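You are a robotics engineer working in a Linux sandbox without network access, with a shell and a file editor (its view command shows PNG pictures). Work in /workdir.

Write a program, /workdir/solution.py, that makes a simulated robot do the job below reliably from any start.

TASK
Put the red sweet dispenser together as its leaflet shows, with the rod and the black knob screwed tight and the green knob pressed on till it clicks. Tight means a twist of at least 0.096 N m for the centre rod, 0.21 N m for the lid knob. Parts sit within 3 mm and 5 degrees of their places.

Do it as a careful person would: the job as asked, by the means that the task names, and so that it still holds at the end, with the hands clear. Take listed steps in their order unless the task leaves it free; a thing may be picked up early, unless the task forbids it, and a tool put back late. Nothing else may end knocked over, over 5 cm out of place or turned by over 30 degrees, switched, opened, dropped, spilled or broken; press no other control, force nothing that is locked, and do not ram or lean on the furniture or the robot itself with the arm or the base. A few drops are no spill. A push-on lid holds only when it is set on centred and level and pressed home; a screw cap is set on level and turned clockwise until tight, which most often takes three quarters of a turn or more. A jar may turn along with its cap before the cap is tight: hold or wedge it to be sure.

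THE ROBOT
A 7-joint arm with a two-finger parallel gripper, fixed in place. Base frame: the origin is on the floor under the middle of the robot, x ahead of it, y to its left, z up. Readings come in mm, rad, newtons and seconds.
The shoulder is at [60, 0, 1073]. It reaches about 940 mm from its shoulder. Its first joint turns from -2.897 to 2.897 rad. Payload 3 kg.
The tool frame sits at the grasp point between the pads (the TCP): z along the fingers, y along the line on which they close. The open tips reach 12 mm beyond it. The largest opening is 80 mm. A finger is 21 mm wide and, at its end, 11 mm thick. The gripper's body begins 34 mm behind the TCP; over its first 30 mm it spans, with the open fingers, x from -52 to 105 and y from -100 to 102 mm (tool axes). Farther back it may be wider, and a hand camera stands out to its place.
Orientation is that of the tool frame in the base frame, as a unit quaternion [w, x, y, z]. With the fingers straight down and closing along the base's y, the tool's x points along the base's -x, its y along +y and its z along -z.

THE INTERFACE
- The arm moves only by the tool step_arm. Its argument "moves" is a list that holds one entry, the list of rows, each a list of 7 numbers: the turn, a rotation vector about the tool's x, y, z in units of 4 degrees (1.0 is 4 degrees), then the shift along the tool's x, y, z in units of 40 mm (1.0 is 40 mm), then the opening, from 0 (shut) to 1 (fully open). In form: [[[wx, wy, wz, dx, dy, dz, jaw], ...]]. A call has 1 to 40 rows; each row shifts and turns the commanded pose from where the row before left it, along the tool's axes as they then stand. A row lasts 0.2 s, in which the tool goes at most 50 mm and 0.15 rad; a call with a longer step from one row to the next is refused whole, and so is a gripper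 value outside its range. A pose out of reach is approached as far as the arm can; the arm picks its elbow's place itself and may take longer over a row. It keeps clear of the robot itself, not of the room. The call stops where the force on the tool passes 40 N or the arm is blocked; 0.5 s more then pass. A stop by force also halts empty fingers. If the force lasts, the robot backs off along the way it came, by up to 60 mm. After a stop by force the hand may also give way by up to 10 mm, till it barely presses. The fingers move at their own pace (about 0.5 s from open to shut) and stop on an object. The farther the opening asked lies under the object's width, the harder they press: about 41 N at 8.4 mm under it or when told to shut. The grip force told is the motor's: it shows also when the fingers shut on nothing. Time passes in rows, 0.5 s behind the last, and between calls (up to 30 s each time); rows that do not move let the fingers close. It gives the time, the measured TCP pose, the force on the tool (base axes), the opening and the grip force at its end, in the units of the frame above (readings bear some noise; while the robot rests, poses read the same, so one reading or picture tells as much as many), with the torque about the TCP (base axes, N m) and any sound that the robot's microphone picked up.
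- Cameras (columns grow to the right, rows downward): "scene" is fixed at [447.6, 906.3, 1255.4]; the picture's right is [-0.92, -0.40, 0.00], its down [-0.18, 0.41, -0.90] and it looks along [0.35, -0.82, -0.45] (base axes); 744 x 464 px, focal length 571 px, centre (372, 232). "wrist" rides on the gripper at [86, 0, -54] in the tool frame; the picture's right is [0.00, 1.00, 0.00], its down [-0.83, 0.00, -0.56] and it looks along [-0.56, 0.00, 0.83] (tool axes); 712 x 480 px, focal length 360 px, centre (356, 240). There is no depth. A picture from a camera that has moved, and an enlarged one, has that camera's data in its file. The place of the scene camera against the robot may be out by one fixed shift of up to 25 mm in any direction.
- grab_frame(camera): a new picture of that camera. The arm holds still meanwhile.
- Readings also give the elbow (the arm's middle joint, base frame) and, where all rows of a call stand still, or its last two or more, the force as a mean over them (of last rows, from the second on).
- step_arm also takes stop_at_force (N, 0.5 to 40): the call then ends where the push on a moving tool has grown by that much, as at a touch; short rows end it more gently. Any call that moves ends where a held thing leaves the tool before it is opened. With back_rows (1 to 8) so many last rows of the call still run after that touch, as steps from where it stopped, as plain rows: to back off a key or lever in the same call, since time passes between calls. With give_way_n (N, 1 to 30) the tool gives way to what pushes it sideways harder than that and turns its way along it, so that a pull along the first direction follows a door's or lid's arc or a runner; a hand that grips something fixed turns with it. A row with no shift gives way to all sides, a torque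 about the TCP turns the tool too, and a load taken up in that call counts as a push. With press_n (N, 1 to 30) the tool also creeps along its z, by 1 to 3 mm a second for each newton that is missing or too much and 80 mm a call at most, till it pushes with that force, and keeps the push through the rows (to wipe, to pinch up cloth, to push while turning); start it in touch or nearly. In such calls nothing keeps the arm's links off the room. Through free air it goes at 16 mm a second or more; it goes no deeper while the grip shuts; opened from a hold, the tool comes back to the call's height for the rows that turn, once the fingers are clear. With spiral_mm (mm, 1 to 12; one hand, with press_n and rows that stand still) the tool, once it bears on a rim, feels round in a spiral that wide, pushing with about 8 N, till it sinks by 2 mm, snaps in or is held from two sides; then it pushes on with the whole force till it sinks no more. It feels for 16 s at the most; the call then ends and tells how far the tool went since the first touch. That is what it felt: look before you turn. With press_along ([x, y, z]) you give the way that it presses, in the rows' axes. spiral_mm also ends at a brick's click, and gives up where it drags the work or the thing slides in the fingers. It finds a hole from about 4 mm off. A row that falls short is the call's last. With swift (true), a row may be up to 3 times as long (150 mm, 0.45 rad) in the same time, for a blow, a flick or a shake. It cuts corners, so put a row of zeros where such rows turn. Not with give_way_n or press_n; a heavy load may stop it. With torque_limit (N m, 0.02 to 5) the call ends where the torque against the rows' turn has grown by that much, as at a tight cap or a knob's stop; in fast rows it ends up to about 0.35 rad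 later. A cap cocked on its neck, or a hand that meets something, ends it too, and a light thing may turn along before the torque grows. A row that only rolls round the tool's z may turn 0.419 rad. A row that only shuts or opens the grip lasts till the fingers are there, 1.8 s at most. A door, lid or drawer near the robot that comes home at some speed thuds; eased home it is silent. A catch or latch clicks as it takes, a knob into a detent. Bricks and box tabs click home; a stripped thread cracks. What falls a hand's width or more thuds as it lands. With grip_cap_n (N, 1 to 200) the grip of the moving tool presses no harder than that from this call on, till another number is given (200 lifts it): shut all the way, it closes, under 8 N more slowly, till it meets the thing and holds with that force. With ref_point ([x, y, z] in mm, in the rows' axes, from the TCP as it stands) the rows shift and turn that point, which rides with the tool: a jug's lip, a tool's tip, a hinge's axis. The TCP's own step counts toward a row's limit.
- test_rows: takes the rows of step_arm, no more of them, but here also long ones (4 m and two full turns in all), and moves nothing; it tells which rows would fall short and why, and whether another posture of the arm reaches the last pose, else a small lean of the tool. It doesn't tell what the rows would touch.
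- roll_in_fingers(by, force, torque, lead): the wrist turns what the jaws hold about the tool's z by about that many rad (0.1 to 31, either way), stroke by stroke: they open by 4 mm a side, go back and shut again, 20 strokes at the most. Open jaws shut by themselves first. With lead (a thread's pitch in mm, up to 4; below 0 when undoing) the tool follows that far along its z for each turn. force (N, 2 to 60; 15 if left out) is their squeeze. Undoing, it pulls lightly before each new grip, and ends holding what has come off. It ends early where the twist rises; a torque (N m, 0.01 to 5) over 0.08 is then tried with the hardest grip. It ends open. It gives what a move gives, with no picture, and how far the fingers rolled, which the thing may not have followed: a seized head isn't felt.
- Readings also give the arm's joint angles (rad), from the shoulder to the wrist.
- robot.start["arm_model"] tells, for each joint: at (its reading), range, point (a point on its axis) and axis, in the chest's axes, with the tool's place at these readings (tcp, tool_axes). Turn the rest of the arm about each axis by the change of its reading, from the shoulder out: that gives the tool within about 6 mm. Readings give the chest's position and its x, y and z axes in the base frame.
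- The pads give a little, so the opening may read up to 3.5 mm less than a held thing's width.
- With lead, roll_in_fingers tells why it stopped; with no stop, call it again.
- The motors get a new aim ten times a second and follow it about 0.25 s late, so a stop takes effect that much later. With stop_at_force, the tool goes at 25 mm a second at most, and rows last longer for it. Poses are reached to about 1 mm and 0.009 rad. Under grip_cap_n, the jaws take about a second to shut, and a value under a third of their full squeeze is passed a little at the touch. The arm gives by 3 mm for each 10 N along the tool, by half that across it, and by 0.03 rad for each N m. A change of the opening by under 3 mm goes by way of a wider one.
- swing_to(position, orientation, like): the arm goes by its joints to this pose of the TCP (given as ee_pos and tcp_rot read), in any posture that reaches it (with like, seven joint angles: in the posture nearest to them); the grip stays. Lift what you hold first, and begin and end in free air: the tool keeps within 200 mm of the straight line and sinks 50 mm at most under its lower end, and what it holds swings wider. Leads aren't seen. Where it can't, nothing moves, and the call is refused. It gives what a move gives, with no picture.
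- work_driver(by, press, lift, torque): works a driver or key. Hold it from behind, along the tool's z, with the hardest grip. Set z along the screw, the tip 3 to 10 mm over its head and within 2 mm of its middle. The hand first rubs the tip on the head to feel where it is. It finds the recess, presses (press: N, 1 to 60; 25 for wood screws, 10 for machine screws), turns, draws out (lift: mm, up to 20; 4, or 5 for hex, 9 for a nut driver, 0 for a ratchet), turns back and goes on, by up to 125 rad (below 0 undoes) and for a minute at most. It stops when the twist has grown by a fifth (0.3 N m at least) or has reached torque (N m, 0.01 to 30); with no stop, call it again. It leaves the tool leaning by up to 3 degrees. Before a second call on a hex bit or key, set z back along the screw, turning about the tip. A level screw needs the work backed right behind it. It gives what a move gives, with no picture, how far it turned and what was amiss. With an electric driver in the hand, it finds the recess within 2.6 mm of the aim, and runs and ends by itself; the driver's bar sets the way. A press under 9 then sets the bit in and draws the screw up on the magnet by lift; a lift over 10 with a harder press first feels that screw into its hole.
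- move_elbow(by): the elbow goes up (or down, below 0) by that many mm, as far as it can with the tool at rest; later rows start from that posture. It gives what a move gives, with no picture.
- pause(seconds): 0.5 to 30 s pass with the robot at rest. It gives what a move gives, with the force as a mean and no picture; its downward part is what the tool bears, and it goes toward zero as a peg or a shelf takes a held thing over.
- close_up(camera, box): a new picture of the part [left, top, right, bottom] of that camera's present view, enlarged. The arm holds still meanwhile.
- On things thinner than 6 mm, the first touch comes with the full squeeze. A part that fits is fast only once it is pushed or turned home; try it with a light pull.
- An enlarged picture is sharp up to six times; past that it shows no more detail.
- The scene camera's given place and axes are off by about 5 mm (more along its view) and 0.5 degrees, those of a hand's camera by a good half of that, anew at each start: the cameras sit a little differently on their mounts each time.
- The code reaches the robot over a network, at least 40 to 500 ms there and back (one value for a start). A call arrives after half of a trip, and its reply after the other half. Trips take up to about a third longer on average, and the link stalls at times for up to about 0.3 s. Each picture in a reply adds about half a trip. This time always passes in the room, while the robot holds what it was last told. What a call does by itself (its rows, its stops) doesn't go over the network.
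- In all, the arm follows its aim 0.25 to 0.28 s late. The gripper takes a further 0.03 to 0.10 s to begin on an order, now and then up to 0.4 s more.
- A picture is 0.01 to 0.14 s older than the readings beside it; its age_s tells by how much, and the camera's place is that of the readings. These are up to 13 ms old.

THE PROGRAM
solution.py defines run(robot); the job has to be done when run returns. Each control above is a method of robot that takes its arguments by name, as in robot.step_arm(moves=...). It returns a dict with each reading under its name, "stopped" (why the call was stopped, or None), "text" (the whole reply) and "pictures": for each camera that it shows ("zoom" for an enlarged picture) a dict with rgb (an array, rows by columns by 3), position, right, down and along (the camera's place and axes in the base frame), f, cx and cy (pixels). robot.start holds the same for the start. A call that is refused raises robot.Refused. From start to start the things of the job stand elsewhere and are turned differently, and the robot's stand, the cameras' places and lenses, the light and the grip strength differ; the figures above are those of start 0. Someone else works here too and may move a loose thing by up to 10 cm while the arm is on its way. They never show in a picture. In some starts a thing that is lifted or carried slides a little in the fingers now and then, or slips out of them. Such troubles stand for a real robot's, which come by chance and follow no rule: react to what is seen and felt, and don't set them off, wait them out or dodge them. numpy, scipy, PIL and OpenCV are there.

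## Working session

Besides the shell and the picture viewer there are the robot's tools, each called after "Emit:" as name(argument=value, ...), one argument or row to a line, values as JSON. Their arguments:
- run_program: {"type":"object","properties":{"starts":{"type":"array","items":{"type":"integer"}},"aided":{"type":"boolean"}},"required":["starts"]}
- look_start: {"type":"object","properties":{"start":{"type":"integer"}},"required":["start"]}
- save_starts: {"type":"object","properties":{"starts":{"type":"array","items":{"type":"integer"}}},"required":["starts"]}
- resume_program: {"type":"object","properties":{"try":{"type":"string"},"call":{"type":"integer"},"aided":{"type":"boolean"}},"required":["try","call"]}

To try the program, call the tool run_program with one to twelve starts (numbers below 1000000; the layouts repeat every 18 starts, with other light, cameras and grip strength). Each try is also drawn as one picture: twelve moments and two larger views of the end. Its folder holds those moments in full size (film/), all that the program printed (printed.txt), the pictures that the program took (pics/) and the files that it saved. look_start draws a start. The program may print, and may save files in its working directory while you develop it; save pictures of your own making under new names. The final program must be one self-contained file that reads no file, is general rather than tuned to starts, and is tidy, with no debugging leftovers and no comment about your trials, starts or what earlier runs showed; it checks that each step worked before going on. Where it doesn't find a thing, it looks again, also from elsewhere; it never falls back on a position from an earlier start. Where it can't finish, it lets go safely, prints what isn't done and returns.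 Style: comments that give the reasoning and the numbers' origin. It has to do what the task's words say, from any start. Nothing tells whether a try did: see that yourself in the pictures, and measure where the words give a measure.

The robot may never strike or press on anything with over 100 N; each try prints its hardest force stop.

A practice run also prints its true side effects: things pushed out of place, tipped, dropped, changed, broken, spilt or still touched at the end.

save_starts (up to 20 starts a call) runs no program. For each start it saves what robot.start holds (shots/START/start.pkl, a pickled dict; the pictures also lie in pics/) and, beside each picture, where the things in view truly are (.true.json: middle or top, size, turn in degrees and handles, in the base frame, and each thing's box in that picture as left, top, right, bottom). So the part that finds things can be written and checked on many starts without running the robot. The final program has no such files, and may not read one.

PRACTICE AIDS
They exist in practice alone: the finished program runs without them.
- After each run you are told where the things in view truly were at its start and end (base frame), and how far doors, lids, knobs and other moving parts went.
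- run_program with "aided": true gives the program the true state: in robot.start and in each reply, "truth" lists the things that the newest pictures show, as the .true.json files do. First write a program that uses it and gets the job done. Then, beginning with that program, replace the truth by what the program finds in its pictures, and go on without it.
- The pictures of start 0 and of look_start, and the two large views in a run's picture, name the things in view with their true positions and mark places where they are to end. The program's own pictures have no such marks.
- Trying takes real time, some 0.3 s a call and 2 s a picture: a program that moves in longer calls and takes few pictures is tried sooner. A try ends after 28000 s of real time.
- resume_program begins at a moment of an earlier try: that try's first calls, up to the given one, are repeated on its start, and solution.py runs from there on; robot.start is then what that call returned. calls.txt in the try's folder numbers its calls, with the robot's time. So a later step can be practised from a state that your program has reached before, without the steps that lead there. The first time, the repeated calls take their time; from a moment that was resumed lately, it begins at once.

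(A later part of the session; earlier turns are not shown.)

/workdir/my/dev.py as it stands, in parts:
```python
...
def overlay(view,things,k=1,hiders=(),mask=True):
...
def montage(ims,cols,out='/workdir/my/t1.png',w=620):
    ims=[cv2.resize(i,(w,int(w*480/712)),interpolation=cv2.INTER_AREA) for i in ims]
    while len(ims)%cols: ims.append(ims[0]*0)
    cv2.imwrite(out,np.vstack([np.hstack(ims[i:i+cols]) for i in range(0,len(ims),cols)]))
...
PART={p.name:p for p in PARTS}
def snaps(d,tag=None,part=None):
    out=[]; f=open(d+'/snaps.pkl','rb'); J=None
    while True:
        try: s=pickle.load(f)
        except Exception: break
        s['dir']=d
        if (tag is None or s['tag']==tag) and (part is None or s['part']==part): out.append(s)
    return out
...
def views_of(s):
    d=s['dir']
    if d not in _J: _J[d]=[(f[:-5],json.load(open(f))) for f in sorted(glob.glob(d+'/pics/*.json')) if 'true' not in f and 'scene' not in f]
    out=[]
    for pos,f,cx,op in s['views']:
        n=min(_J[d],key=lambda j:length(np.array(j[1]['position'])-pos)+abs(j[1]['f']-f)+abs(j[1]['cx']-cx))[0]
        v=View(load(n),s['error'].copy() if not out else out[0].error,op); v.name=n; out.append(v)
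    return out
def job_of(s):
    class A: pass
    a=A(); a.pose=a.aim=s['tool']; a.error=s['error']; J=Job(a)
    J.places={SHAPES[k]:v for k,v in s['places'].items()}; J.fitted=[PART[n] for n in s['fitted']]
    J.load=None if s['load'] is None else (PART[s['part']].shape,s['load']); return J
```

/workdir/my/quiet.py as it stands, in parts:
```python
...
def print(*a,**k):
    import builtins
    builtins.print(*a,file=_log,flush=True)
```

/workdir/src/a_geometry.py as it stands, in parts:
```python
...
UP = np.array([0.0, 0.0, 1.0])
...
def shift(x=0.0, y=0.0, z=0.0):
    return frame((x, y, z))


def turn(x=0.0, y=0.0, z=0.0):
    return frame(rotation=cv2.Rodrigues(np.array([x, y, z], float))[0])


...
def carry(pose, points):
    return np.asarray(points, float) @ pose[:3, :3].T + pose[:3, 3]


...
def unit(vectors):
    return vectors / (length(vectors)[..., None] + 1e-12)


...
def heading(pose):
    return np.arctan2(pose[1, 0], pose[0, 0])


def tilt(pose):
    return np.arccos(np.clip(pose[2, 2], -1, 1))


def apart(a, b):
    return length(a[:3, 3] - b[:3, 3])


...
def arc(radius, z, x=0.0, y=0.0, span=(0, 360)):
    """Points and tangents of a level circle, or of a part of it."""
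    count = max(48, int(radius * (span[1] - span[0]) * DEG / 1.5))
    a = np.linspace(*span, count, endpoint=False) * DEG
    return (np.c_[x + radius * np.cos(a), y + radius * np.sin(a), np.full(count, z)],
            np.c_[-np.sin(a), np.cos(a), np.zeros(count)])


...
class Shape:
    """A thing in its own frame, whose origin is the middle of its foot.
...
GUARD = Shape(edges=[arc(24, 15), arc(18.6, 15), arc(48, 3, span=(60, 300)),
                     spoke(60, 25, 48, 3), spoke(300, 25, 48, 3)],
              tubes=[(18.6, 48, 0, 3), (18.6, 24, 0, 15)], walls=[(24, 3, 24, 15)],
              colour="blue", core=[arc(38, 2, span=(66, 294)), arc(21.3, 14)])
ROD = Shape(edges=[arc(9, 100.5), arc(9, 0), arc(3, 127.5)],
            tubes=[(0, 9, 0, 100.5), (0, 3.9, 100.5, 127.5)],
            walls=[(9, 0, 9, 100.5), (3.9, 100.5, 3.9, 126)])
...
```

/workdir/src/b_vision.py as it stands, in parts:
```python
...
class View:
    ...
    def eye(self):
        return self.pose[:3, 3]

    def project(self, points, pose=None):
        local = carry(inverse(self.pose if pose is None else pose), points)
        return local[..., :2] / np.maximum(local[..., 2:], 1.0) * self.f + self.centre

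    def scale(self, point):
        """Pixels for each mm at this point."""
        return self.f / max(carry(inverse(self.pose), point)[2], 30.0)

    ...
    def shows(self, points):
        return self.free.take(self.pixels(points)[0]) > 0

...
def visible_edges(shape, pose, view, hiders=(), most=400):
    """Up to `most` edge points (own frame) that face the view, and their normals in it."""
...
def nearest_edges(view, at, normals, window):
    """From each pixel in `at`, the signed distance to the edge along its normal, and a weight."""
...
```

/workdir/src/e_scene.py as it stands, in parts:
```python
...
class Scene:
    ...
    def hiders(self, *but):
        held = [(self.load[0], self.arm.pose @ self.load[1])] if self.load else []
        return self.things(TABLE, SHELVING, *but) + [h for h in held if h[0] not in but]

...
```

```bash
cd /workdir; for s in 4; do echo == $s; grep -v -e noted -e ' free' -e 'site ' runs/013_start$s/log.txt | sed -e "s/('true', array(\(\[[^]]*\]\)), \[[^]]*\])/T\1/" -e 's/stopped in row [0-9]*: the force.*got/STOP/' | cut -c1-190 | awk '/inspect rod/{p=1} p'; done; for s in 2 3 8 9 14 15; do echo == $s; sed -e "s/('true', array(\(\[[^]]*\]\)), \[[^]]*\])/T\1/" runs/013_start$s/log.txt | grep -v -e ' free' | tail -n 11 | cut -c1-190; done
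```

```text
== 4
inspect rod 0.75 0.78 [ 98.96 -276.34 12. 0. 0. -45.04]
grip 0.5179102160171741 [ 8.98 729.96 848.88 1.02 -0. 0. ]
last look 0.71 [-0.39 -0.43 0. 0. 0. 0. ] T[0.4, 0.5, 0.4]
gripped 16.8 43.3 [ 0.17 -0.44 0.02] [-0.31 -0.54 0.44 0.22 0.13 0.24]
 in hand 0.71 0.75 -> 0.76 [-0.68 0. 0.7 -0.38 -0.1 -0. ] [-2.16 -0.02 1.8 -0.46 0.39 -0. ] T[-0.3, -0.1, -0.3]
 in hand 0.77 0.81 -> 0.78 [-0.58 0.02 0.57 -0.23 -0.24 0. ] [-2.02 -0.1 -0.02 0.34 -6.09 0.02] T[-1.4, -0.1, 0.3]
 lowered [ 0.85 0.36 110.98] [ 0.2 3.6 -1.8] True
 press 4 {} [ 0.85 0.36 110.98] [-0.7 2.57 3.49] None []
 stroke 4.888 [ 0.46 1.56 110.08] [-2.7 2.3 0.9] None [0.02, 0.01, -0.03]
 pull [ 0.46 1.57 110.08] [-2.9 1.6 0.7] STOP
 roll [ -0.12 0.3 201.44 -0.4 -0.27 -111.47] None ['fingers rolled: 15.708', 'strokes: 6']
 [126 roll_in_fingers] the twist at the wrist rose to the torque asked for ['fingers rolled: 12.636', 'strokes: 8']
 roll [ 0.52 0.93 197.74 -0.17 0.19 23.45] the twist at the wrist rose to the torque asked for ['fingers rolled: 12.636', 'strokes: 8']
seated rod [0.78] [0.79] [ 0.31 0.09 -0.32 0.08 -0.18 0. ] 431.1
seated2 [0.85] [ 0.3 0.09 103.45 0.07 -0.05 0. ] T[-0.7, 0.3, 0.4]
inspect drum 0.77 0.79 [105.73 303.32 0. 0. 0. -45.2 ]
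grip 0.7133000842938249 [ 64.17 616.3 845.88 -4.17 0. 0. ]
last look 0.7 [-0.32 -0. 0. 0. 0. 0. ] T[-0.7, -0.5, 0.1]
gripped 3.2 43.0 [ 0.06 -0.19 0.25] [-1.1 -0.06 -0.44 -0.16 0.04 -0.16]
 in hand 0.56 0.62 -> 0.81 [ 0.04 0.12 -0.49 -0.2 -0.17 -0. ] [-2.04 0.53 1.37 0.02 -0.12 -0. ] T[-1. , 1.8, -0.5]
 in hand 0.85 0.83 -> 0.84 [ 0.25 0.15 -0.27 -0.04 -0.01 -0. ] [ 0.41 0.14 -0.44 -0.06 -0.04 -0. ] T[ 1.6, 0.6, -1.3]
 lowered [ 1.34 -1.42 94.47] [ 0.2 0.9 -0.6] True
seated drum [0.79] [0.82] [ 0.24 -1.19 -0.13 -0.46 -0.3 -0. ] 479.2
seated2 [0.92] [-0.15 -0.81 94.27 0.15 0.2 0. ] T[ 0.3, -0.7, 1.6]
inspect lid 0.97 0.96 [ 86.21 138.89 0. 0. 0. -45.2 ]
grip 0.15954694227782734 [ 43.73 576.9 763.75 16.27 5. 0. ]
last look 0.97 [ 0.18 -0.09 0. 0. 0. 0. ] T[-0.1, 0.3, 0.1]
gripped 37.2 42.8 [-0.05 0.1 0.21] [ 0.49 -0.28 0.16 -0.09 -0.02 -0.06]
 in hand 0.94 0.93 -> 0.93 [-0.32 -0.03 0.93 0.04 0.04 0. ] [-0.37 -0.02 1.03 0.05 -0.03 0. ] T[-0. , 0.8, -0.3]
 in hand 0.91 0.94 -> 0.94 [-0.33 -0.04 0.98 0.03 0.05 0. ] [-0.37 -0.01 1.06 0.05 0. 0. ] T[ 0.3, -0. , -0.3]
 lowered [ -0.54 0.77 199.81] [ 0.5 -0.1 1.1] True
seated lid [0.86] [0.92] [-0.28 0.51 -1.37 -0.02 0.16 0. ] 530.1
seated2 [0.94] [ -0.4 0.57 198.79 0.08 0.14 0. ] T[-2. , 0.5, 0.1]
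inspect black knob 0.96 0.8 [-118.93 -153.73 -3.46 -0.26 -0.71 -45.18]
grip inf False
SETBACK black knob no grip suits it 79.9
inspect black knob 0.79 0.8 [-120.55 -152.07 0. 0. 0. -45.18]
grip 0.9771197767857798 [ 5.59 480.15 753.88 24.41 -0. 0. ]
last look 0.81 [-0.88 -0.52 0. 0. 0. 0. ] T[0. , 0.7, 0.1]
gripped 28.9 42.7 [-0.15 0.04 -0.03] [ 0.24 -0.42 -1.64 0.11 0.03 -0.13]
 in hand 0.59 0.69 -> 0.66 [-0.1 -0.18 0.6 0.27 -0.54 0. ] [-5.64 -0.11 4.25 0.18 -1.69 0. ] T[-0.3, 0.7, -0.2]
 in hand 0.31 0.39 -> 0.77 [-0.14 -0.35 0.07 -0.06 0.17 -0. ] [-6.22 0.09 4.9 -0.32 -2.84 -0.01] T[-1.9, -0.7, 0.2]
 in hand 0.78 0.79 -> 0.79 [-0.2 0.07 -0.1 -0.14 0.74 -0.01] [ 0.19 0.01 -0.38 -0.23 0.95 -0.02] T[ 4.3, -0.6, -4.9]
 lowered [ -0.3 1.25 227.49] [ 0.3 0.2 -0.4] False
 press 4 {} [ -0.37 0.61 226.79] [-0.6 -0.29 3.38] None []
 stroke 5.022 [ -0.28 0.41 226.52] [-0.2 0.4 4.3] None [-0.04, 0.0, 0.01]
 pull [ 0.04 1.04 229.73] [-0.5 0.4 -1.2] None
 roll [ 0.43 0.84 241.43 -0.25 -0.92 -49.07] None ['fingers rolled: 8.221', 'strokes: 9']
 roll [ 0.5 0.63 241.23 0.4 -1.48 -111.19] None ['fingers rolled: 19.897', 'strokes: 7']
 roll [ 0.35 0.77 239.63 0.18 -1.69 -112.74] None ['fingers rolled: 18.85', 'strokes: 7']
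seated black knob [0.] [0.] [-0.3 0.1 0.14 0.04 -0.24 0. ] 804.5
seated2 [0.01] [ 0.11 -1.59 227.56 -4.31 0.66 0. ] T[-19. , 48.5, -8.9]
inspect green knob 0.95 0.87 [ 101.08 -396.93 0. 0. 0. -45.18]
grip 2.9862869658849434 [ 2.23 808.37 760.24 -42.23 -25. -0. ]
last look 0.88 [-2.08 1.25 0. 0. 0. 0. ] T[ 1.3, -1.6, 0.1]
gripped 32.7 43.0 [ 0.28 -0.09 -0.09] [ 0. 0.28 -0.05 0.1 0.15 0.22]
 in hand 0.79 0.84 -> 0.93 [ 0.18 0.17 0.5 0.05 0.62 -0.02] [-0.47 0.02 2.31 -0.02 1.32 0.01] T[-1.7, -0.9, 0.7]
 in hand 0.73 0.89 -> 0.94 [-1.32 -0.01 1.19 0.04 2.14 -0.02] [-4.6 -0. 4.36 0.13 -1.96 -0.06] T[-2.4, 0.4, 1.4]
 lowered [ 0.51 -94.62 71.04] [-0.9 0.5 -0.2] True
 [228 step_arm] None ['heard: snap']
 press 8 {} [ -0.06 -95.46 60.64] [ 1.88 -2.66 3.37] None ['heard: snap']
 press 14 {} [ -0.07 -95.42 60.64] [-1.92 -6.38 13.28] None []
 press 20 {} [ -0.08 -95.43 60.64] [-3.68 -7.01 19.19] None []
 press 26 {} [ -0.01 -95.36 60.64] [-5.84 -7.55 25.72] None []
 pull [ 0.03 -95.34 60.64] [ 2.6 -3. 1.2] STOP
seated green knob [0.87] [0.96] [-0.42 -0.59 -1.08 -0.05 -0.04 -0. ] 864.8
seated2 [0.95] [ -0.43 -93.98 58.68 0.13 -0.14 0. ] T[-0.5, -0.5, 0.1]
inspect cup 0.91 0.89 [ -83.55 -348.37 0. 0. 0. -45.6 ]
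grip 0.7261933555366687 [ -5.6 648.01 771.24 -4.4 -25. 0. ]
last look 0.89 [-0.18 -0.09 0. 0. 0. 0. ] T[ 0.3, -0.6, 0.1]
gripped 53.1 42.9 [-0.3 -0.07 0.07] [ 0.46 0.23 -0.95 0.03 0.19 -0.02]
 in hand 0.82 0.88 -> 0.99 [ 0.58 -0.17 -0.54 0.13 -1.04 -0.06] [ 9. -0.54 -10.92 -0.86 3.79 0.44] T[-0.5, -0.6, -0.2]
== 2
grip 0.9383192798323284 [ 74.75 823.7 847.33 -34.75 -10. 0. ]
last look 0.7 [ 0.33 -1. 0. 0. 0. 0. ] T[-0.2, 0.1, 0.3]
gripped 3.3 36.5 [0.55 0.01 0.49] [-0.76 -0.9 0.01 -0.27 0.38 0.14]
 in hand 0.52 0.64 -> 0.75 [-0.27 0.23 -0.06 0.4 -0.09 -0.07] [ 1.42 -0.95 1.37 -0.3 -1.64 0.05] T[-1.8, -1.7, 0.2]
 in hand 0.62 0.62 -> 0.71 [-0.4 -0.44 0.45 -0.29 0.18 0.05] [ 6.53 -0.41 3.27 -0.15 -7.87 0.02] T[-3.9, -1.9, 2.6]
 site 0.55 0.55 [ 0.25 0.05 -0.07]
 lowered [ 0.83 0.49 104.78] [-1.2 0.5 0.9] True
 press 8 {} [ 1.31 0.7 104.72] [-1.36 -1.25 6.27] None []
 press 8 {'spiral_mm': 3} [ -0.86 4.95 104.53] [ 0.76 -2.56 6.67] None ['the tool went since the first touch: [-0.5, 1.4, -2.2]']
 press 8 {'spiral_mm': 3} [ 3.12 4.79 103.86] [-0.85 -1.6 6.79] None ['the tool went since the first touch: [1.5, -1.4, -1.4]']
SETBACK drum it doesn't go down 3.2
== 3
grip 0.7380878966760754 [-20.77 792.17 845.57 -19.23 -0. 0. ]
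last look 0.65 [-0.26 -0.16 0. 0. 0. 0. ] T[-0.2, -0.2, 0.4]
gripped 3.3 42.4 [-0.11 0.42 -0.08] [ 0.2 0.26 0.09 -0.18 0.19 -0.01]
 in hand 0.66 0.70 -> 0.74 [-0.1 -0.15 0.24 -0.06 -0.15 -0. ] [ 0.19 -0.11 0.55 -0.06 -0.35 -0. ] T[-0.8, -0.9, -0.7]
 in hand 0.75 0.80 -> 0.85 [-0.06 -0.2 0.12 0.1 -0.12 -0. ] [-0.01 -0.09 0.76 0.16 -0.27 -0. ] T[-1. , -1. , -0.8]
 site 0.50 0.50 [-0.16 0.09 0.03]
 lowered [ 0.32 1.08 102.96] [ 0.3 -0.7 -0.5] True
 press 8 {} [ 0.63 2.32 102.62] [-0.73 0.6 6.12] None []
 press 8 {'spiral_mm': 3} [ -1.64 0.98 102.67] [ 0. -0.34 6.83] None ['the tool went since the first touch: [-3.1, 0.5, -0.2]']
 press 8 {'spiral_mm': 3} [ -3.82 -0.77 102.69] [ 0.24 -0.78 6.75] None ['the tool went since the first touch: [-1.5, -0.5, 0.2]']
SETBACK drum it doesn't go down 3.3
== 8
gripped 23.0 28.2 [-0.07 -0.14 0.19] [-0.13 -0.6 -0.22 0.31 -0.19 -0.02]
 in hand 0.79 0.79 -> 0.80 [-0.25 -0.01 0.3 0.21 0.09 -0. ] [ 0.07 -0.01 0.34 -0.32 -0.16 0. ] T[-0.2, -0.6, 0.2]
 in hand 0.75 0.76 -> 0.76 [-0.16 -0.04 0.24 -0.11 0.3 -0. ] [-0.62 0. 0.43 -0.05 1.71 0. ] T[-0.3, -0.3, 0. ]
 site 0.79 0.79 [-0.06 -0.18 0.1 ]
 lowered [ -0.09 -0.17 101.24] [0.1 0.5 0.1] True
 press 8 {} [-0.01 -0.21 66.14] [ 0. -0.55 1.94] None []
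 site 0.72 0.72 [ 0.19 -0.26 0.07]
seated gear [0.76] [0.76] [ 0.69 0.34 -0.81 -0.05 0.09 0. ] 123.0
SETBACK gear the arm fell short 79.8
SETBACK gear the arm fell short 79.8
SETBACK gear the arm fell short 79.8
== 9
 noted rod [(0.3, [30.0, -259.0, 12.0]), (0.28, [34.0, -227.0, 12.0])]
 noted drum [(0.85, [179.0, 322.0, 0.0]), (0.85, [179.0, 322.0, 0.0])]
 noted cup [(0.85, [-151.0, -200.0, 0.0]), (0.73, [-151.0, -195.0, 0.0])]
 noted board [(0.96, [49.0, -259.0, 0.0]), (0.86, [53.0, -259.0, 0.0])]
 noted lid [(0.96, [74.0, 178.0, 0.0]), (0.72, [69.0, 177.0, 0.0])]
 noted green knob [(0.95, [122.0, -271.0, 0.0]), (0.95, [122.0, -271.0, 0.0])]
 noted black knob [(0.77, [-32.0, -336.0, 0.0]), (0.47, [338.0, -443.0, 0.0])]
 noted rod [(0.37, [38.0, -183.0, 12.0]), (0.35, [34.0, -252.0, 12.0])]
 noted drum [(0.82, [180.0, 323.0, 0.0]), (0.82, [180.0, 323.0, 0.0])]
 noted cup [(0.85, [-150.0, -200.0, 0.0]), (0.73, [-103.0, 8.0, 0.0])]
SETBACK rod it isn't to be seen 79.9
== 14
 site 0.86 0.86 [-0.23 -0.25 0.04]
seated rod [0.76] [0.81] [ 0.22 -0.27 -0.91 -0.12 0.1 -0. ] 421.1
 site 0.92 0.92 [-0.2 -0.17 0.01]
 site 0.89 0.89 [-0.1 -0.08 0.01]
seated2 [0.83] [ 0.15 -0.24 103.13 -0.12 0.1 0. ] T[ 1.4, -0.2, 0.2]
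inspect drum 0.81 0.75 [126.12 298.89 0. 0. 0. -0.17]
grip 0.7769281123072664 [ 28.1 790.7 846.09 41.9 -0. 0. ]
last look 0.72 [ 0.32 -0.63 0. 0. 0. 0. ] T[ 0.9, -0.9, -0.1]
gripped 3.7 27.0 [ 0.2 -0.2 0.04] [ 0.17 -0.19 0.78 -0.07 0.09 0.11]
 in hand 0.68 0.72 -> 0.84 [-0.3 -0.26 0.13 -0.19 0.3 0. ] [ 0.47 0.21 1.57 0.16 -0.29 -0. ] T[ 1.1, -0.9, 0.4]
SETBACK drum it can't be put in as it is held 3.7
== 15
 in hand 0.60 0.63 -> 0.90 [-0. -0.06 0.27 0.22 0.58 0. ] [-0.38 -0.04 2.19 -0.18 -4.03 -0.01] T[-0.9, 0.1, 2.8]
 site 0.69 0.69 [-0.02 0.31 0.01]
 in hand 0.95 0.95 -> 0.95 [ 0.02 -0. -0.02 -0.01 0.02 -0. ] [ 0.02 -0. -0.02 -0.01 0.02 -0. ] T[-0. , 0.7, -0.2]
 site 0.72 0.72 [ 0.09 0.15 -0.04]
 lowered [ 1.12 -0.19 93.03] [ 0.2 0.8 -0.7] True
 press 8 {} [ 0.97 -0.35 90.93] [-1.54 -3.74 7.04] None []
 [89 step_arm] stopped in row 16: it sank and bears again, or is held from two sides; the commanded pose is now the measured one ['the tool went since the first touch: [-0.2, -0.1, 0.1]']
 press 8 {'spiral_mm': 3} [ 0.88 -0.25 91.02] [-0.62 -1.53 7.32] stopped in row 16: it sank and bears again, or is held from two sides; the commanded pose is now the measured one ['the tool 
 [90 step_arm] stopped in row 16: it sank and bears again, or is held from two sides; the commanded pose is now the measured one ['the tool went since the first touch: [-0.2, -0.3, 0.1]']
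 press 8 {'spiral_mm': 3} [ 0.74 -0.2 90.82] [-0.65 -0.72 7.37] stopped in row 16: it sank and bears again, or is held from two sides; the commanded pose is now the measured one ['the tool w
SETBACK guard it doesn't go down 46.9
```

```bash
cd /workdir; grep -h calibrated runs/013_start*/log.txt; cat > my/t15.py <<'E'
exec(open('/workdir/my/dev.py').read())
ims=[]
for name in ('black knob','green knob','cup'):
    for d in ('runs/013_start4',):
        S=[s for s in snaps(d,part=name) if s['tag'] in('inspect','last look','load')]
        S=[[s for s in S if s['tag']==t][k] for t,k in (('inspect',-1),('last look',-1),('load',0))]
        for s in S:
            v=views_of(s)[-1]; sh=PART[name].shape; im=overlay(v,[(sh,s['pose'])],3,mask=False)
            c=v.project(carry(s['pose'],sh.middle))*3; r=v.scale(carry(s['pose'],sh.middle))*3*sh.radius*1.3
            ims.append(cv2.getRectSubPix(im,(int(r*2*712/480),int(r*2)),tuple(map(float,c))))
montage(ims,3,w=640)
E
export OMP_NUM_THREADS=1 OPENBLAS_NUM_THREADS=1; python3 my/t15.py
```

```text
calibrated [633.41 54.46 740.49 0. 0. 0.05] [-2.18 0.03 -1.69] [ 0.14 -0.05 -0.2 ] [0.86 0.78 0.83 0.79 0.86]
calibrated [681.89 55.36 740.09 0. 0. 0.06] [ 0.69 -2.91 -3.12] [-0.06 0.06 0.1 ] [0.85 0.79 0.84 0.78 0.87]
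calibrated [267.98 556.48 740.36 0. 0. 45.01] [-2.22 -1.04 -2.28] [-0.03 0.13 -0.1 ] [0.89 0.74 0.88 0.85 0.87]
calibrated [372.93 522.28 739.68 0. 0. 45.08] [ 1.26 -1.65 -0.65] [ 0.03 0.02 -0.19] [0.88 0.75 0.83 0.82 0.88]
calibrated [ 522.12 -372.67 739.57 0. 0. -44.77] [-1.34 -1.08 1.22] [-0.11 0.07 -0.44] [0.85 0.81 0.81 0.79 0.89]
calibrated [515.62 239.16 739.88 0. 0. 45.01] [ 0.23 -1.46 -5.55] [ 0.16 0.2 -0.16] [0.88 0.86 0.87 0.77 0.87]
calibrated [373.36 451.95 740.27 0. 0. 45.13] [0.51 1.79 0.64] [-0.08 0.39 0.01] [0.87 0.81 0.85 0.81 0.9 ]
calibrated [583.11 104.38 740.18 0. 0. 0.18] [-1.49 -0.33 -0.29] [-0.26 0.19 0.19] [0.89 0.78 0.84 0.81 0.9 ]
```

View /workdir/my/t1.png

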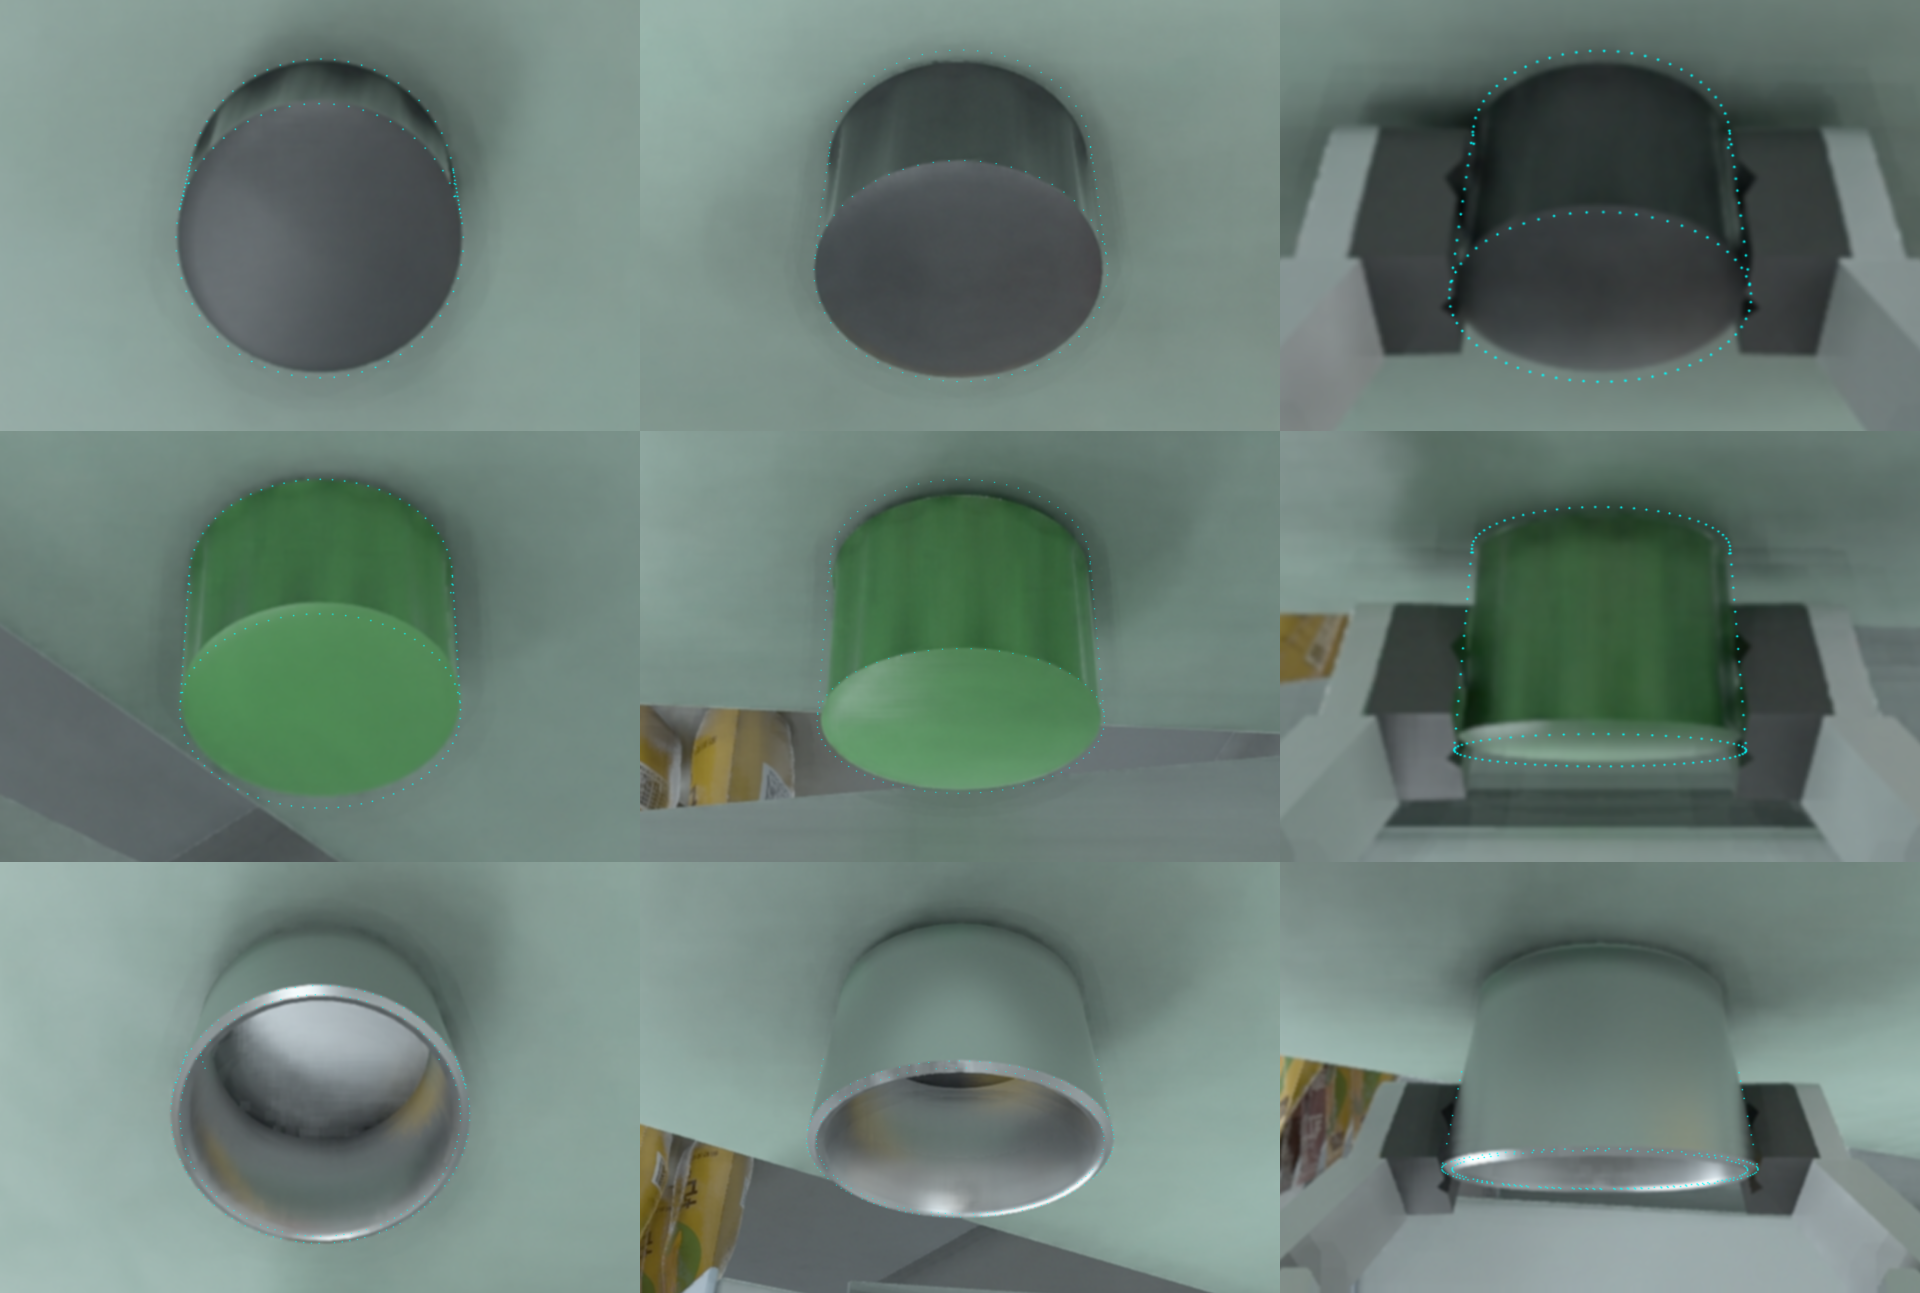

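```bash
cd /workdir; cat > my/refine.py <<'E'
exec(open('/workdir/my/dev.py').read())
# usage: refine.py part runs...   curves: ('a',r,z[,span]) or ('w',r0,z0,r1,z1)
CUR={'gear':[('a',11.9,19.9),('a',5.95,20),('a',11.85,5),('a',37.7,5),('w',11.9,5,11.9,20)],
'wheel':[('a',18,26),('a',12.5,26),('a',45,14),('a',45,0),('w',18,14,18,26),('a',40.5,14)],
'guard':[('a',24,15),('a',18.6,15),('a',48,3,(60,300)),('w',24,3,24,15)],
'rod':[('a',9,100),('a',9,0),('a',3,127),('w',9,0,9,100),('w',3.9,100.5,3.9,126)],
'drum':[('a',r,z) for r in (51,54) for z in (0,3,107,110)],
'lid':[('a',19.6,24),('a',4.4,24),('a',58.7,10),('a',59,0),('w',19.6,10,19.6,24)],
'black knob':[('a',14.7,19.5),('a',14.7,1),('w',14.7,1,14.7,19.5)],
'green knob':[('a',16.7,23.5),('a',16.7,1.5),('w',16.7,1.5,16.7,23.5)],
'cup':[('a',27.3,34),('a',25.6,34),('a',25,0),('w',25,0,27.3,34)]}
name=sys.argv[1]; sh=PART[name].shape; cur=[list(c) for c in CUR[name]]
inst=[]
for d in sys.argv[2:]:
    S=snaps(d,part=name)
    for a,b,c in zip(S,S[1:],S[2:]+[None]):
        if a['tag']=='inspect' and b['tag']=='last look' and tilt(a['pose'])<.1 and apart(a['pose'],b['pose'])<6:
            z0=a['places']['base'][2,3]; z=z0+12*(a['pose'][2,3]-z0>6); T=shift(*b['pose'][:2,3],z)@turn(z=heading(b['pose']))
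            V=views_of(a)+views_of(b); H=job_of(a).hiders(sh)
            inst.append([T,V,H,views_of(c)[0] if c and c['tag']=='load' else None])
def mk(cs):
    t=[(i,o-.4,b+.3,tp-.3) for i,o,b,tp in sh.opaque]
    if 'knob' in name: t=[(0,cur[0][1],cur[1][2],cur[0][2])]
    if name=='drum': t=sh.opaque
    return Shape(edges=[arc(c[1],c[2],span=c[3] if len(c)>3 else (0,360)) for c in cs if c[0]=='a'],walls=[tuple(c[1:]) for c in cs if c[0]=='w'],tubes=t)
for it,w in enumerate((1.5,1,.8,.6,.6,.5,.5,.5)):
    rows=[]; n=len(cur); N=2*n+3*len(inst)
    for j,(T,V,H,G) in enumerate(inst):
        for v in V+([G] if G else []):
            for k,c in enumerate(cur):
                p,nn=visible_edges(mk([c]),T,v,H if v is not G else (),100)
                if len(p)<3: continue
                s=v.shows(carry(T,p)); p,nn=p[s],nn[s]
                if len(p)<3: continue
                at=v.project(carry(T,p)); sc=v.scale(T[:3,3]); m,wt=nearest_edges(v,at,nn,max(1.5,w*sc))
                def sl(d): return ((v.project(carry(T,p)+.01*d)-at)*nn).sum(1)*100
                A=np.zeros((len(p),N)); A[:,2*k]=sl(unit(p*(1,1,0))@T[:3,:3].T); A[:,2*k+1]=sl(UP)*(c[0]=='a')
                A[:,2*n+3*j]=sl(np.eye(3)[0]); A[:,2*n+3*j+1]=sl(np.eye(3)[1])
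                if v is G: A[:,2*n+3*j+2]=sl(v.tool[:3,1]); m=m-inst[j][4]*A[:,2*n+3*j+2]*0 if len(inst[j])>4 else m
                q=max(sc,2.5); rows.append((A/q,m/q,wt,np.full(len(p),k)))
    A,b,W,K=(np.concatenate([r[i] for r in rows]) for i in range(4)); x=np.zeros(N)
    for _ in range(8):
        ww=W/(1+((b-A@x)/(.35*w))**2)**2; x=np.linalg.solve((A.T*ww)@A+1*np.eye(N),(A.T*ww)@b)
    for k,c in enumerate(cur):
        c[1]+=x[2*k]
        if c[0]=='a': c[2]+=x[2*k+1]
        else: c[3]+=x[2*k]
    for j,I in enumerate(inst): I[0]=shift(*x[2*n+3*j:2*n+3*j+2])@I[0]
print(name,len(inst))
for k,c in enumerate(cur): print('  ',c[0],np.array([v for v in c[1:] if np.isscalar(v)]),'mad %.2f'%np.median(abs(b-A@x)[K==k]),'w %.2f'%W[K==k].mean(),(K==k).sum())
E
export OMP_NUM_THREADS=1 OPENBLAS_NUM_THREADS=1; (for p in gear wheel guard rod; do python3 my/refine.py $p runs/013_*; done > /tmp/a.txt 2>&1 &  for p in drum lid 'black knob' 'green knob' cup; do python3 my/refine.py "$p" runs/013_*; done > /tmp/b.txt 2>&1; wait); cat /tmp/a.txt /tmp/b.txt
```

```text
gear 8
   a [11.96 18.66] mad 0.14 w 0.92 1305
   a [ 5.9 19.3] mad 0.09 w 0.96 1536
   a [12.02  4.31] mad 0.11 w 0.93 825
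   a [37.9   3.52] mad 0.34 w 0.71 2961
   w [11.95  5.   11.95 20.  ] mad 0.09 w 0.93 460
wheel 7
   a [17.95 24.9 ] mad 0.12 w 0.95 1869
   a [12.47 25.43] mad 0.11 w 0.94 1454
   a [44.87 12.92] mad 0.10 w 0.94 2615
   a [44.81  0.34] mad 0.16 w 0.88 2109
   w [17.92 14.   17.92 26.  ] mad 0.11 w 0.99 336
   a [40.78 13.5 ] mad 0.13 w 0.69 2611
guard 7
   a [23.91 13.47] mad 0.14 w 0.99 2006
   a [18.59 14.18] mad 0.09 w 0.98 2148
   a [48.21  1.95] mad 0.09 w 0.98 2657
   w [23.96  3.   23.96 15.  ] mad 0.13 w 0.96 240
rod 6
   a [ 8.89 98.9 ] mad 0.20 w 0.97 760
   a [ 9.19 -0.12] mad 0.28 w 0.79 701
   a [  2.95 126.83] mad 0.15 w 0.87 864
   w [  8.94   0.     8.94 100.  ] mad 0.13 w 0.88 2261
   w [  3.96 100.5    3.96 126.  ] mad 0.14 w 0.89 725
drum 5
   a [50.48  0.49] mad 0.25 w 0.79 1782
   a [50.67  3.47] mad 0.18 w 0.83 1899
   a [ 50.67 109.38] mad 0.22 w 0.77 1625
   a [ 50.67 109.38] mad 0.23 w 0.77 1625
   a [53.61 -1.16] mad 0.21 w 0.82 803
   a [53.81  3.18] mad 0.23 w 0.80 1971
   a [ 53.77 105.97] mad 0.29 w 0.70 908
   a [ 53.79 108.55] mad 0.23 w 0.86 835
lid 2
   a [19.46 22.88] mad 0.11 w 0.95 562
   a [ 4.43 23.42] mad 0.09 w 0.93 384
   a [58.76  8.82] mad 0.10 w 0.93 748
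   a [58.81  0.23] mad 0.13 w 0.89 358
   w [19.51 10.   19.51 24.  ] mad 0.20 w 0.94 108
black knob 3
   a [14.96 18.19] mad 0.08 w 0.98 629
   a [14.99  0.45] mad 0.09 w 0.99 334
   w [14.88  1.   14.88 19.5 ] mad 0.11 w 0.98 192
green knob 2
   a [16.93 22.47] mad 0.11 w 0.67 504
   a [16.99  0.6 ] mad 0.13 w 0.71 254
   w [16.69  1.5  16.69 23.5 ] mad 0.11 w 0.77 140
cup 1
   a [27.43 33.32] mad 0.09 w 0.98 362
   a [25.92 34.42] mad 0.09 w 0.98 369
   a [24.48 -1.06] mad 0.16 w 0.95 53
   w [25.15  0.   27.45 34.  ] mad 0.18 w 0.86 113
```

```bash
cd /workdir; grep -A8 'inspect guard' runs/013_start15/log.txt | cut -c1-200; grep -A9 -m1 'inspect rod' runs/013_start9/log.txt | cut -c1-200;  cat > my/t15.py <<'E'
exec(open('/workdir/my/dev.py').read())
ims=[]
for s in snaps('runs/013_start15',part='guard')[1:5]:
    v=views_of(s)[-1]; ims.append(overlay(v,[(GUARD,s['pose'])],2,mask=False)); print(s['truth'].get('guard plate'))
for s in snaps('runs/013_start9',part='rod')[1:4]:
    v=views_of(s)[-1]; ims.append(overlay(v,[(ROD,s['pose'])],2,mask=False)); print(s['tag'],s['truth'].get('centre rod'))
ims.append(cv2.imread(sorted(glob.glob('runs/013_start9/film/*'))[-3])); print(sorted(os.listdir('runs/013_start9/film')))
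ims.append(cv2.imread(sorted(glob.glob('runs/013_start9/pics/*_wrist.png'))[-2]))
montage(ims,3,w=640)
E
export OMP_NUM_THREADS=1 OPENBLAS_NUM_THREADS=1; python3 my/t15.py
```

```text
inspect guard 0.97 0.94 [-81.05 146.3 0. 0. 0. 157.24]
grip 0.3488566158542234 [ 85.53 603.26 756.36 116.88 -0. 0. ]
last look 0.95 [-1.97 -0.1 0. 0. 0. -0.17] ('true', array([-1.9, 0.2, -0.9]), [95.0, 72.0, 15.0])
gripped 47.0 22.5 [-0.25 -0.05 0.24] [-0.74 -1.15 0.53 -0.11 -0.02 0.23]
 in hand 0.94 0.97 -> 0.97 [-1.07 0.06 1.12 0.11 0.07 -0. ] [-1.08 0.06 1.21 0.11 0.24 0. ] ('true', array([-1.6, -0.4, 0.1]), [95.0, 72.0, 15.0])
 in hand 0.60 0.63 -> 0.90 [-0. -0.06 0.27 0.22 0.58 0. ] [-0.38 -0.04 2.19 -0.18 -4.03 -0.01] ('true', array([-0.9, 0.1, 2.8]), [95.0, 72.0, 15.0])
 site 0.69 0.69 [-0.02 0.31 0.01]
 in hand 0.95 0.95 -> 0.95 [ 0.02 -0. -0.02 -0.01 0.02 -0. ] [ 0.02 -0. -0.02 -0.01 0.02 -0. ] ('true', array([-0. , 0.7, -0.2]), [95.0, 72.0, 15.0])
 site 0.72 0.72 [ 0.09 0.15 -0.04]
inspect rod 0.79 0.77 [ 49.09 -317.9 12. 0. 0. -0.18]
grip 0.5058691225229942 [-20.43 611.72 849.18 0.43 0. 0. ]
last look 0.71 [-0.57 0.17 0. 0. 0. 0. ] ('true', array([0.3, 0.4, 0.1]), [18.0, 18.0, 128.0])
gripped 17.2 26.3 [ 0.21 -0.15 0.02] [-0.45 -0.05 -0.06 0.15 0.21 0.04]
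 in hand 0.69 0.70 -> 0.71 [-0.97 -0.06 0.26 -0.18 -0.04 -0. ] [-0.33 -0.03 1.13 -0.12 -2.47 -0. ] ('true', array([-0.5, 0.6, -0.5]), [18.0, 18.0, 128.0])
 [102 step_arm] stopped in row 28: the held thing left the tool; the commanded pose is now the measured one ['heard: thud']
SETBACK rod stopped in row 28: the held thing left the tool; the commanded pose is now the measured one 0.0
 free [ 21.82 -120.8 11.74 -0.58 -0.79 -0.18]
 free [ 15.47 -109.11 149.65 0.28 179.59 1.67]
inspect rod 0.11 0.32 [ 15.47 -109.11 149.65 0.28 179.59 1.67]
{'name': 'guard plate', 'centre': [118.0, 607.0, 747.0], 'size': [95.0, 72.0, 15.0], 'yaw': 112.0, 'tilt': 0, 'foot_top_z': [740.0, 755.0]}
{'name': 'guard plate', 'centre': [118.0, 608.0, 748.0], 'size': [95.0, 72.0, 15.0], 'yaw': 112.0, 'tilt': 0, 'foot_top_z': [740.0, 755.0]}
{'name': 'guard plate', 'centre': [259.0, 547.0, 863.0], 'size': [95.0, 72.0, 15.0], 'yaw': -41.0, 'tilt': 5, 'foot_top_z': [853.0, 874.0]}
{'name': 'guard plate', 'centre': [259.0, 547.0, 865.0], 'size': [95.0, 72.0, 15.0], 'yaw': -42.0, 'tilt': 0, 'foot_top_z': [857.0, 873.0]}
last look {'name': 'centre rod', 'centre': [633.0, -213.0, 816.0], 'size': [18.0, 18.0, 128.0], 'yaw': -90.0, 'tilt': 0, 'foot_top_z': [752.0, 879.0]}
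load {'name': 'centre rod', 'centre': [633.0, -213.0, 816.0], 'size': [18.0, 18.0, 128.0], 'yaw': -90.0, 'tilt': 0, 'foot_top_z': [752.0, 880.0]}
inspect {'name': 'centre rod', 'centre': [494.0, -68.0, 804.0], 'size': [18.0, 18.0, 128.0], 'yaw': -4.0, 'tilt': 0, 'foot_top_z': [740.0, 867.0]}
['00_0s.png', '01_21s.png', '02_47s.png', '03_103s.png', '04_129s.png', '05_155s.png', '06_192s.png', '07_225s.png', '08_269s.png', '09_334s.png', '10_400s.png', '11_453s.png']
```

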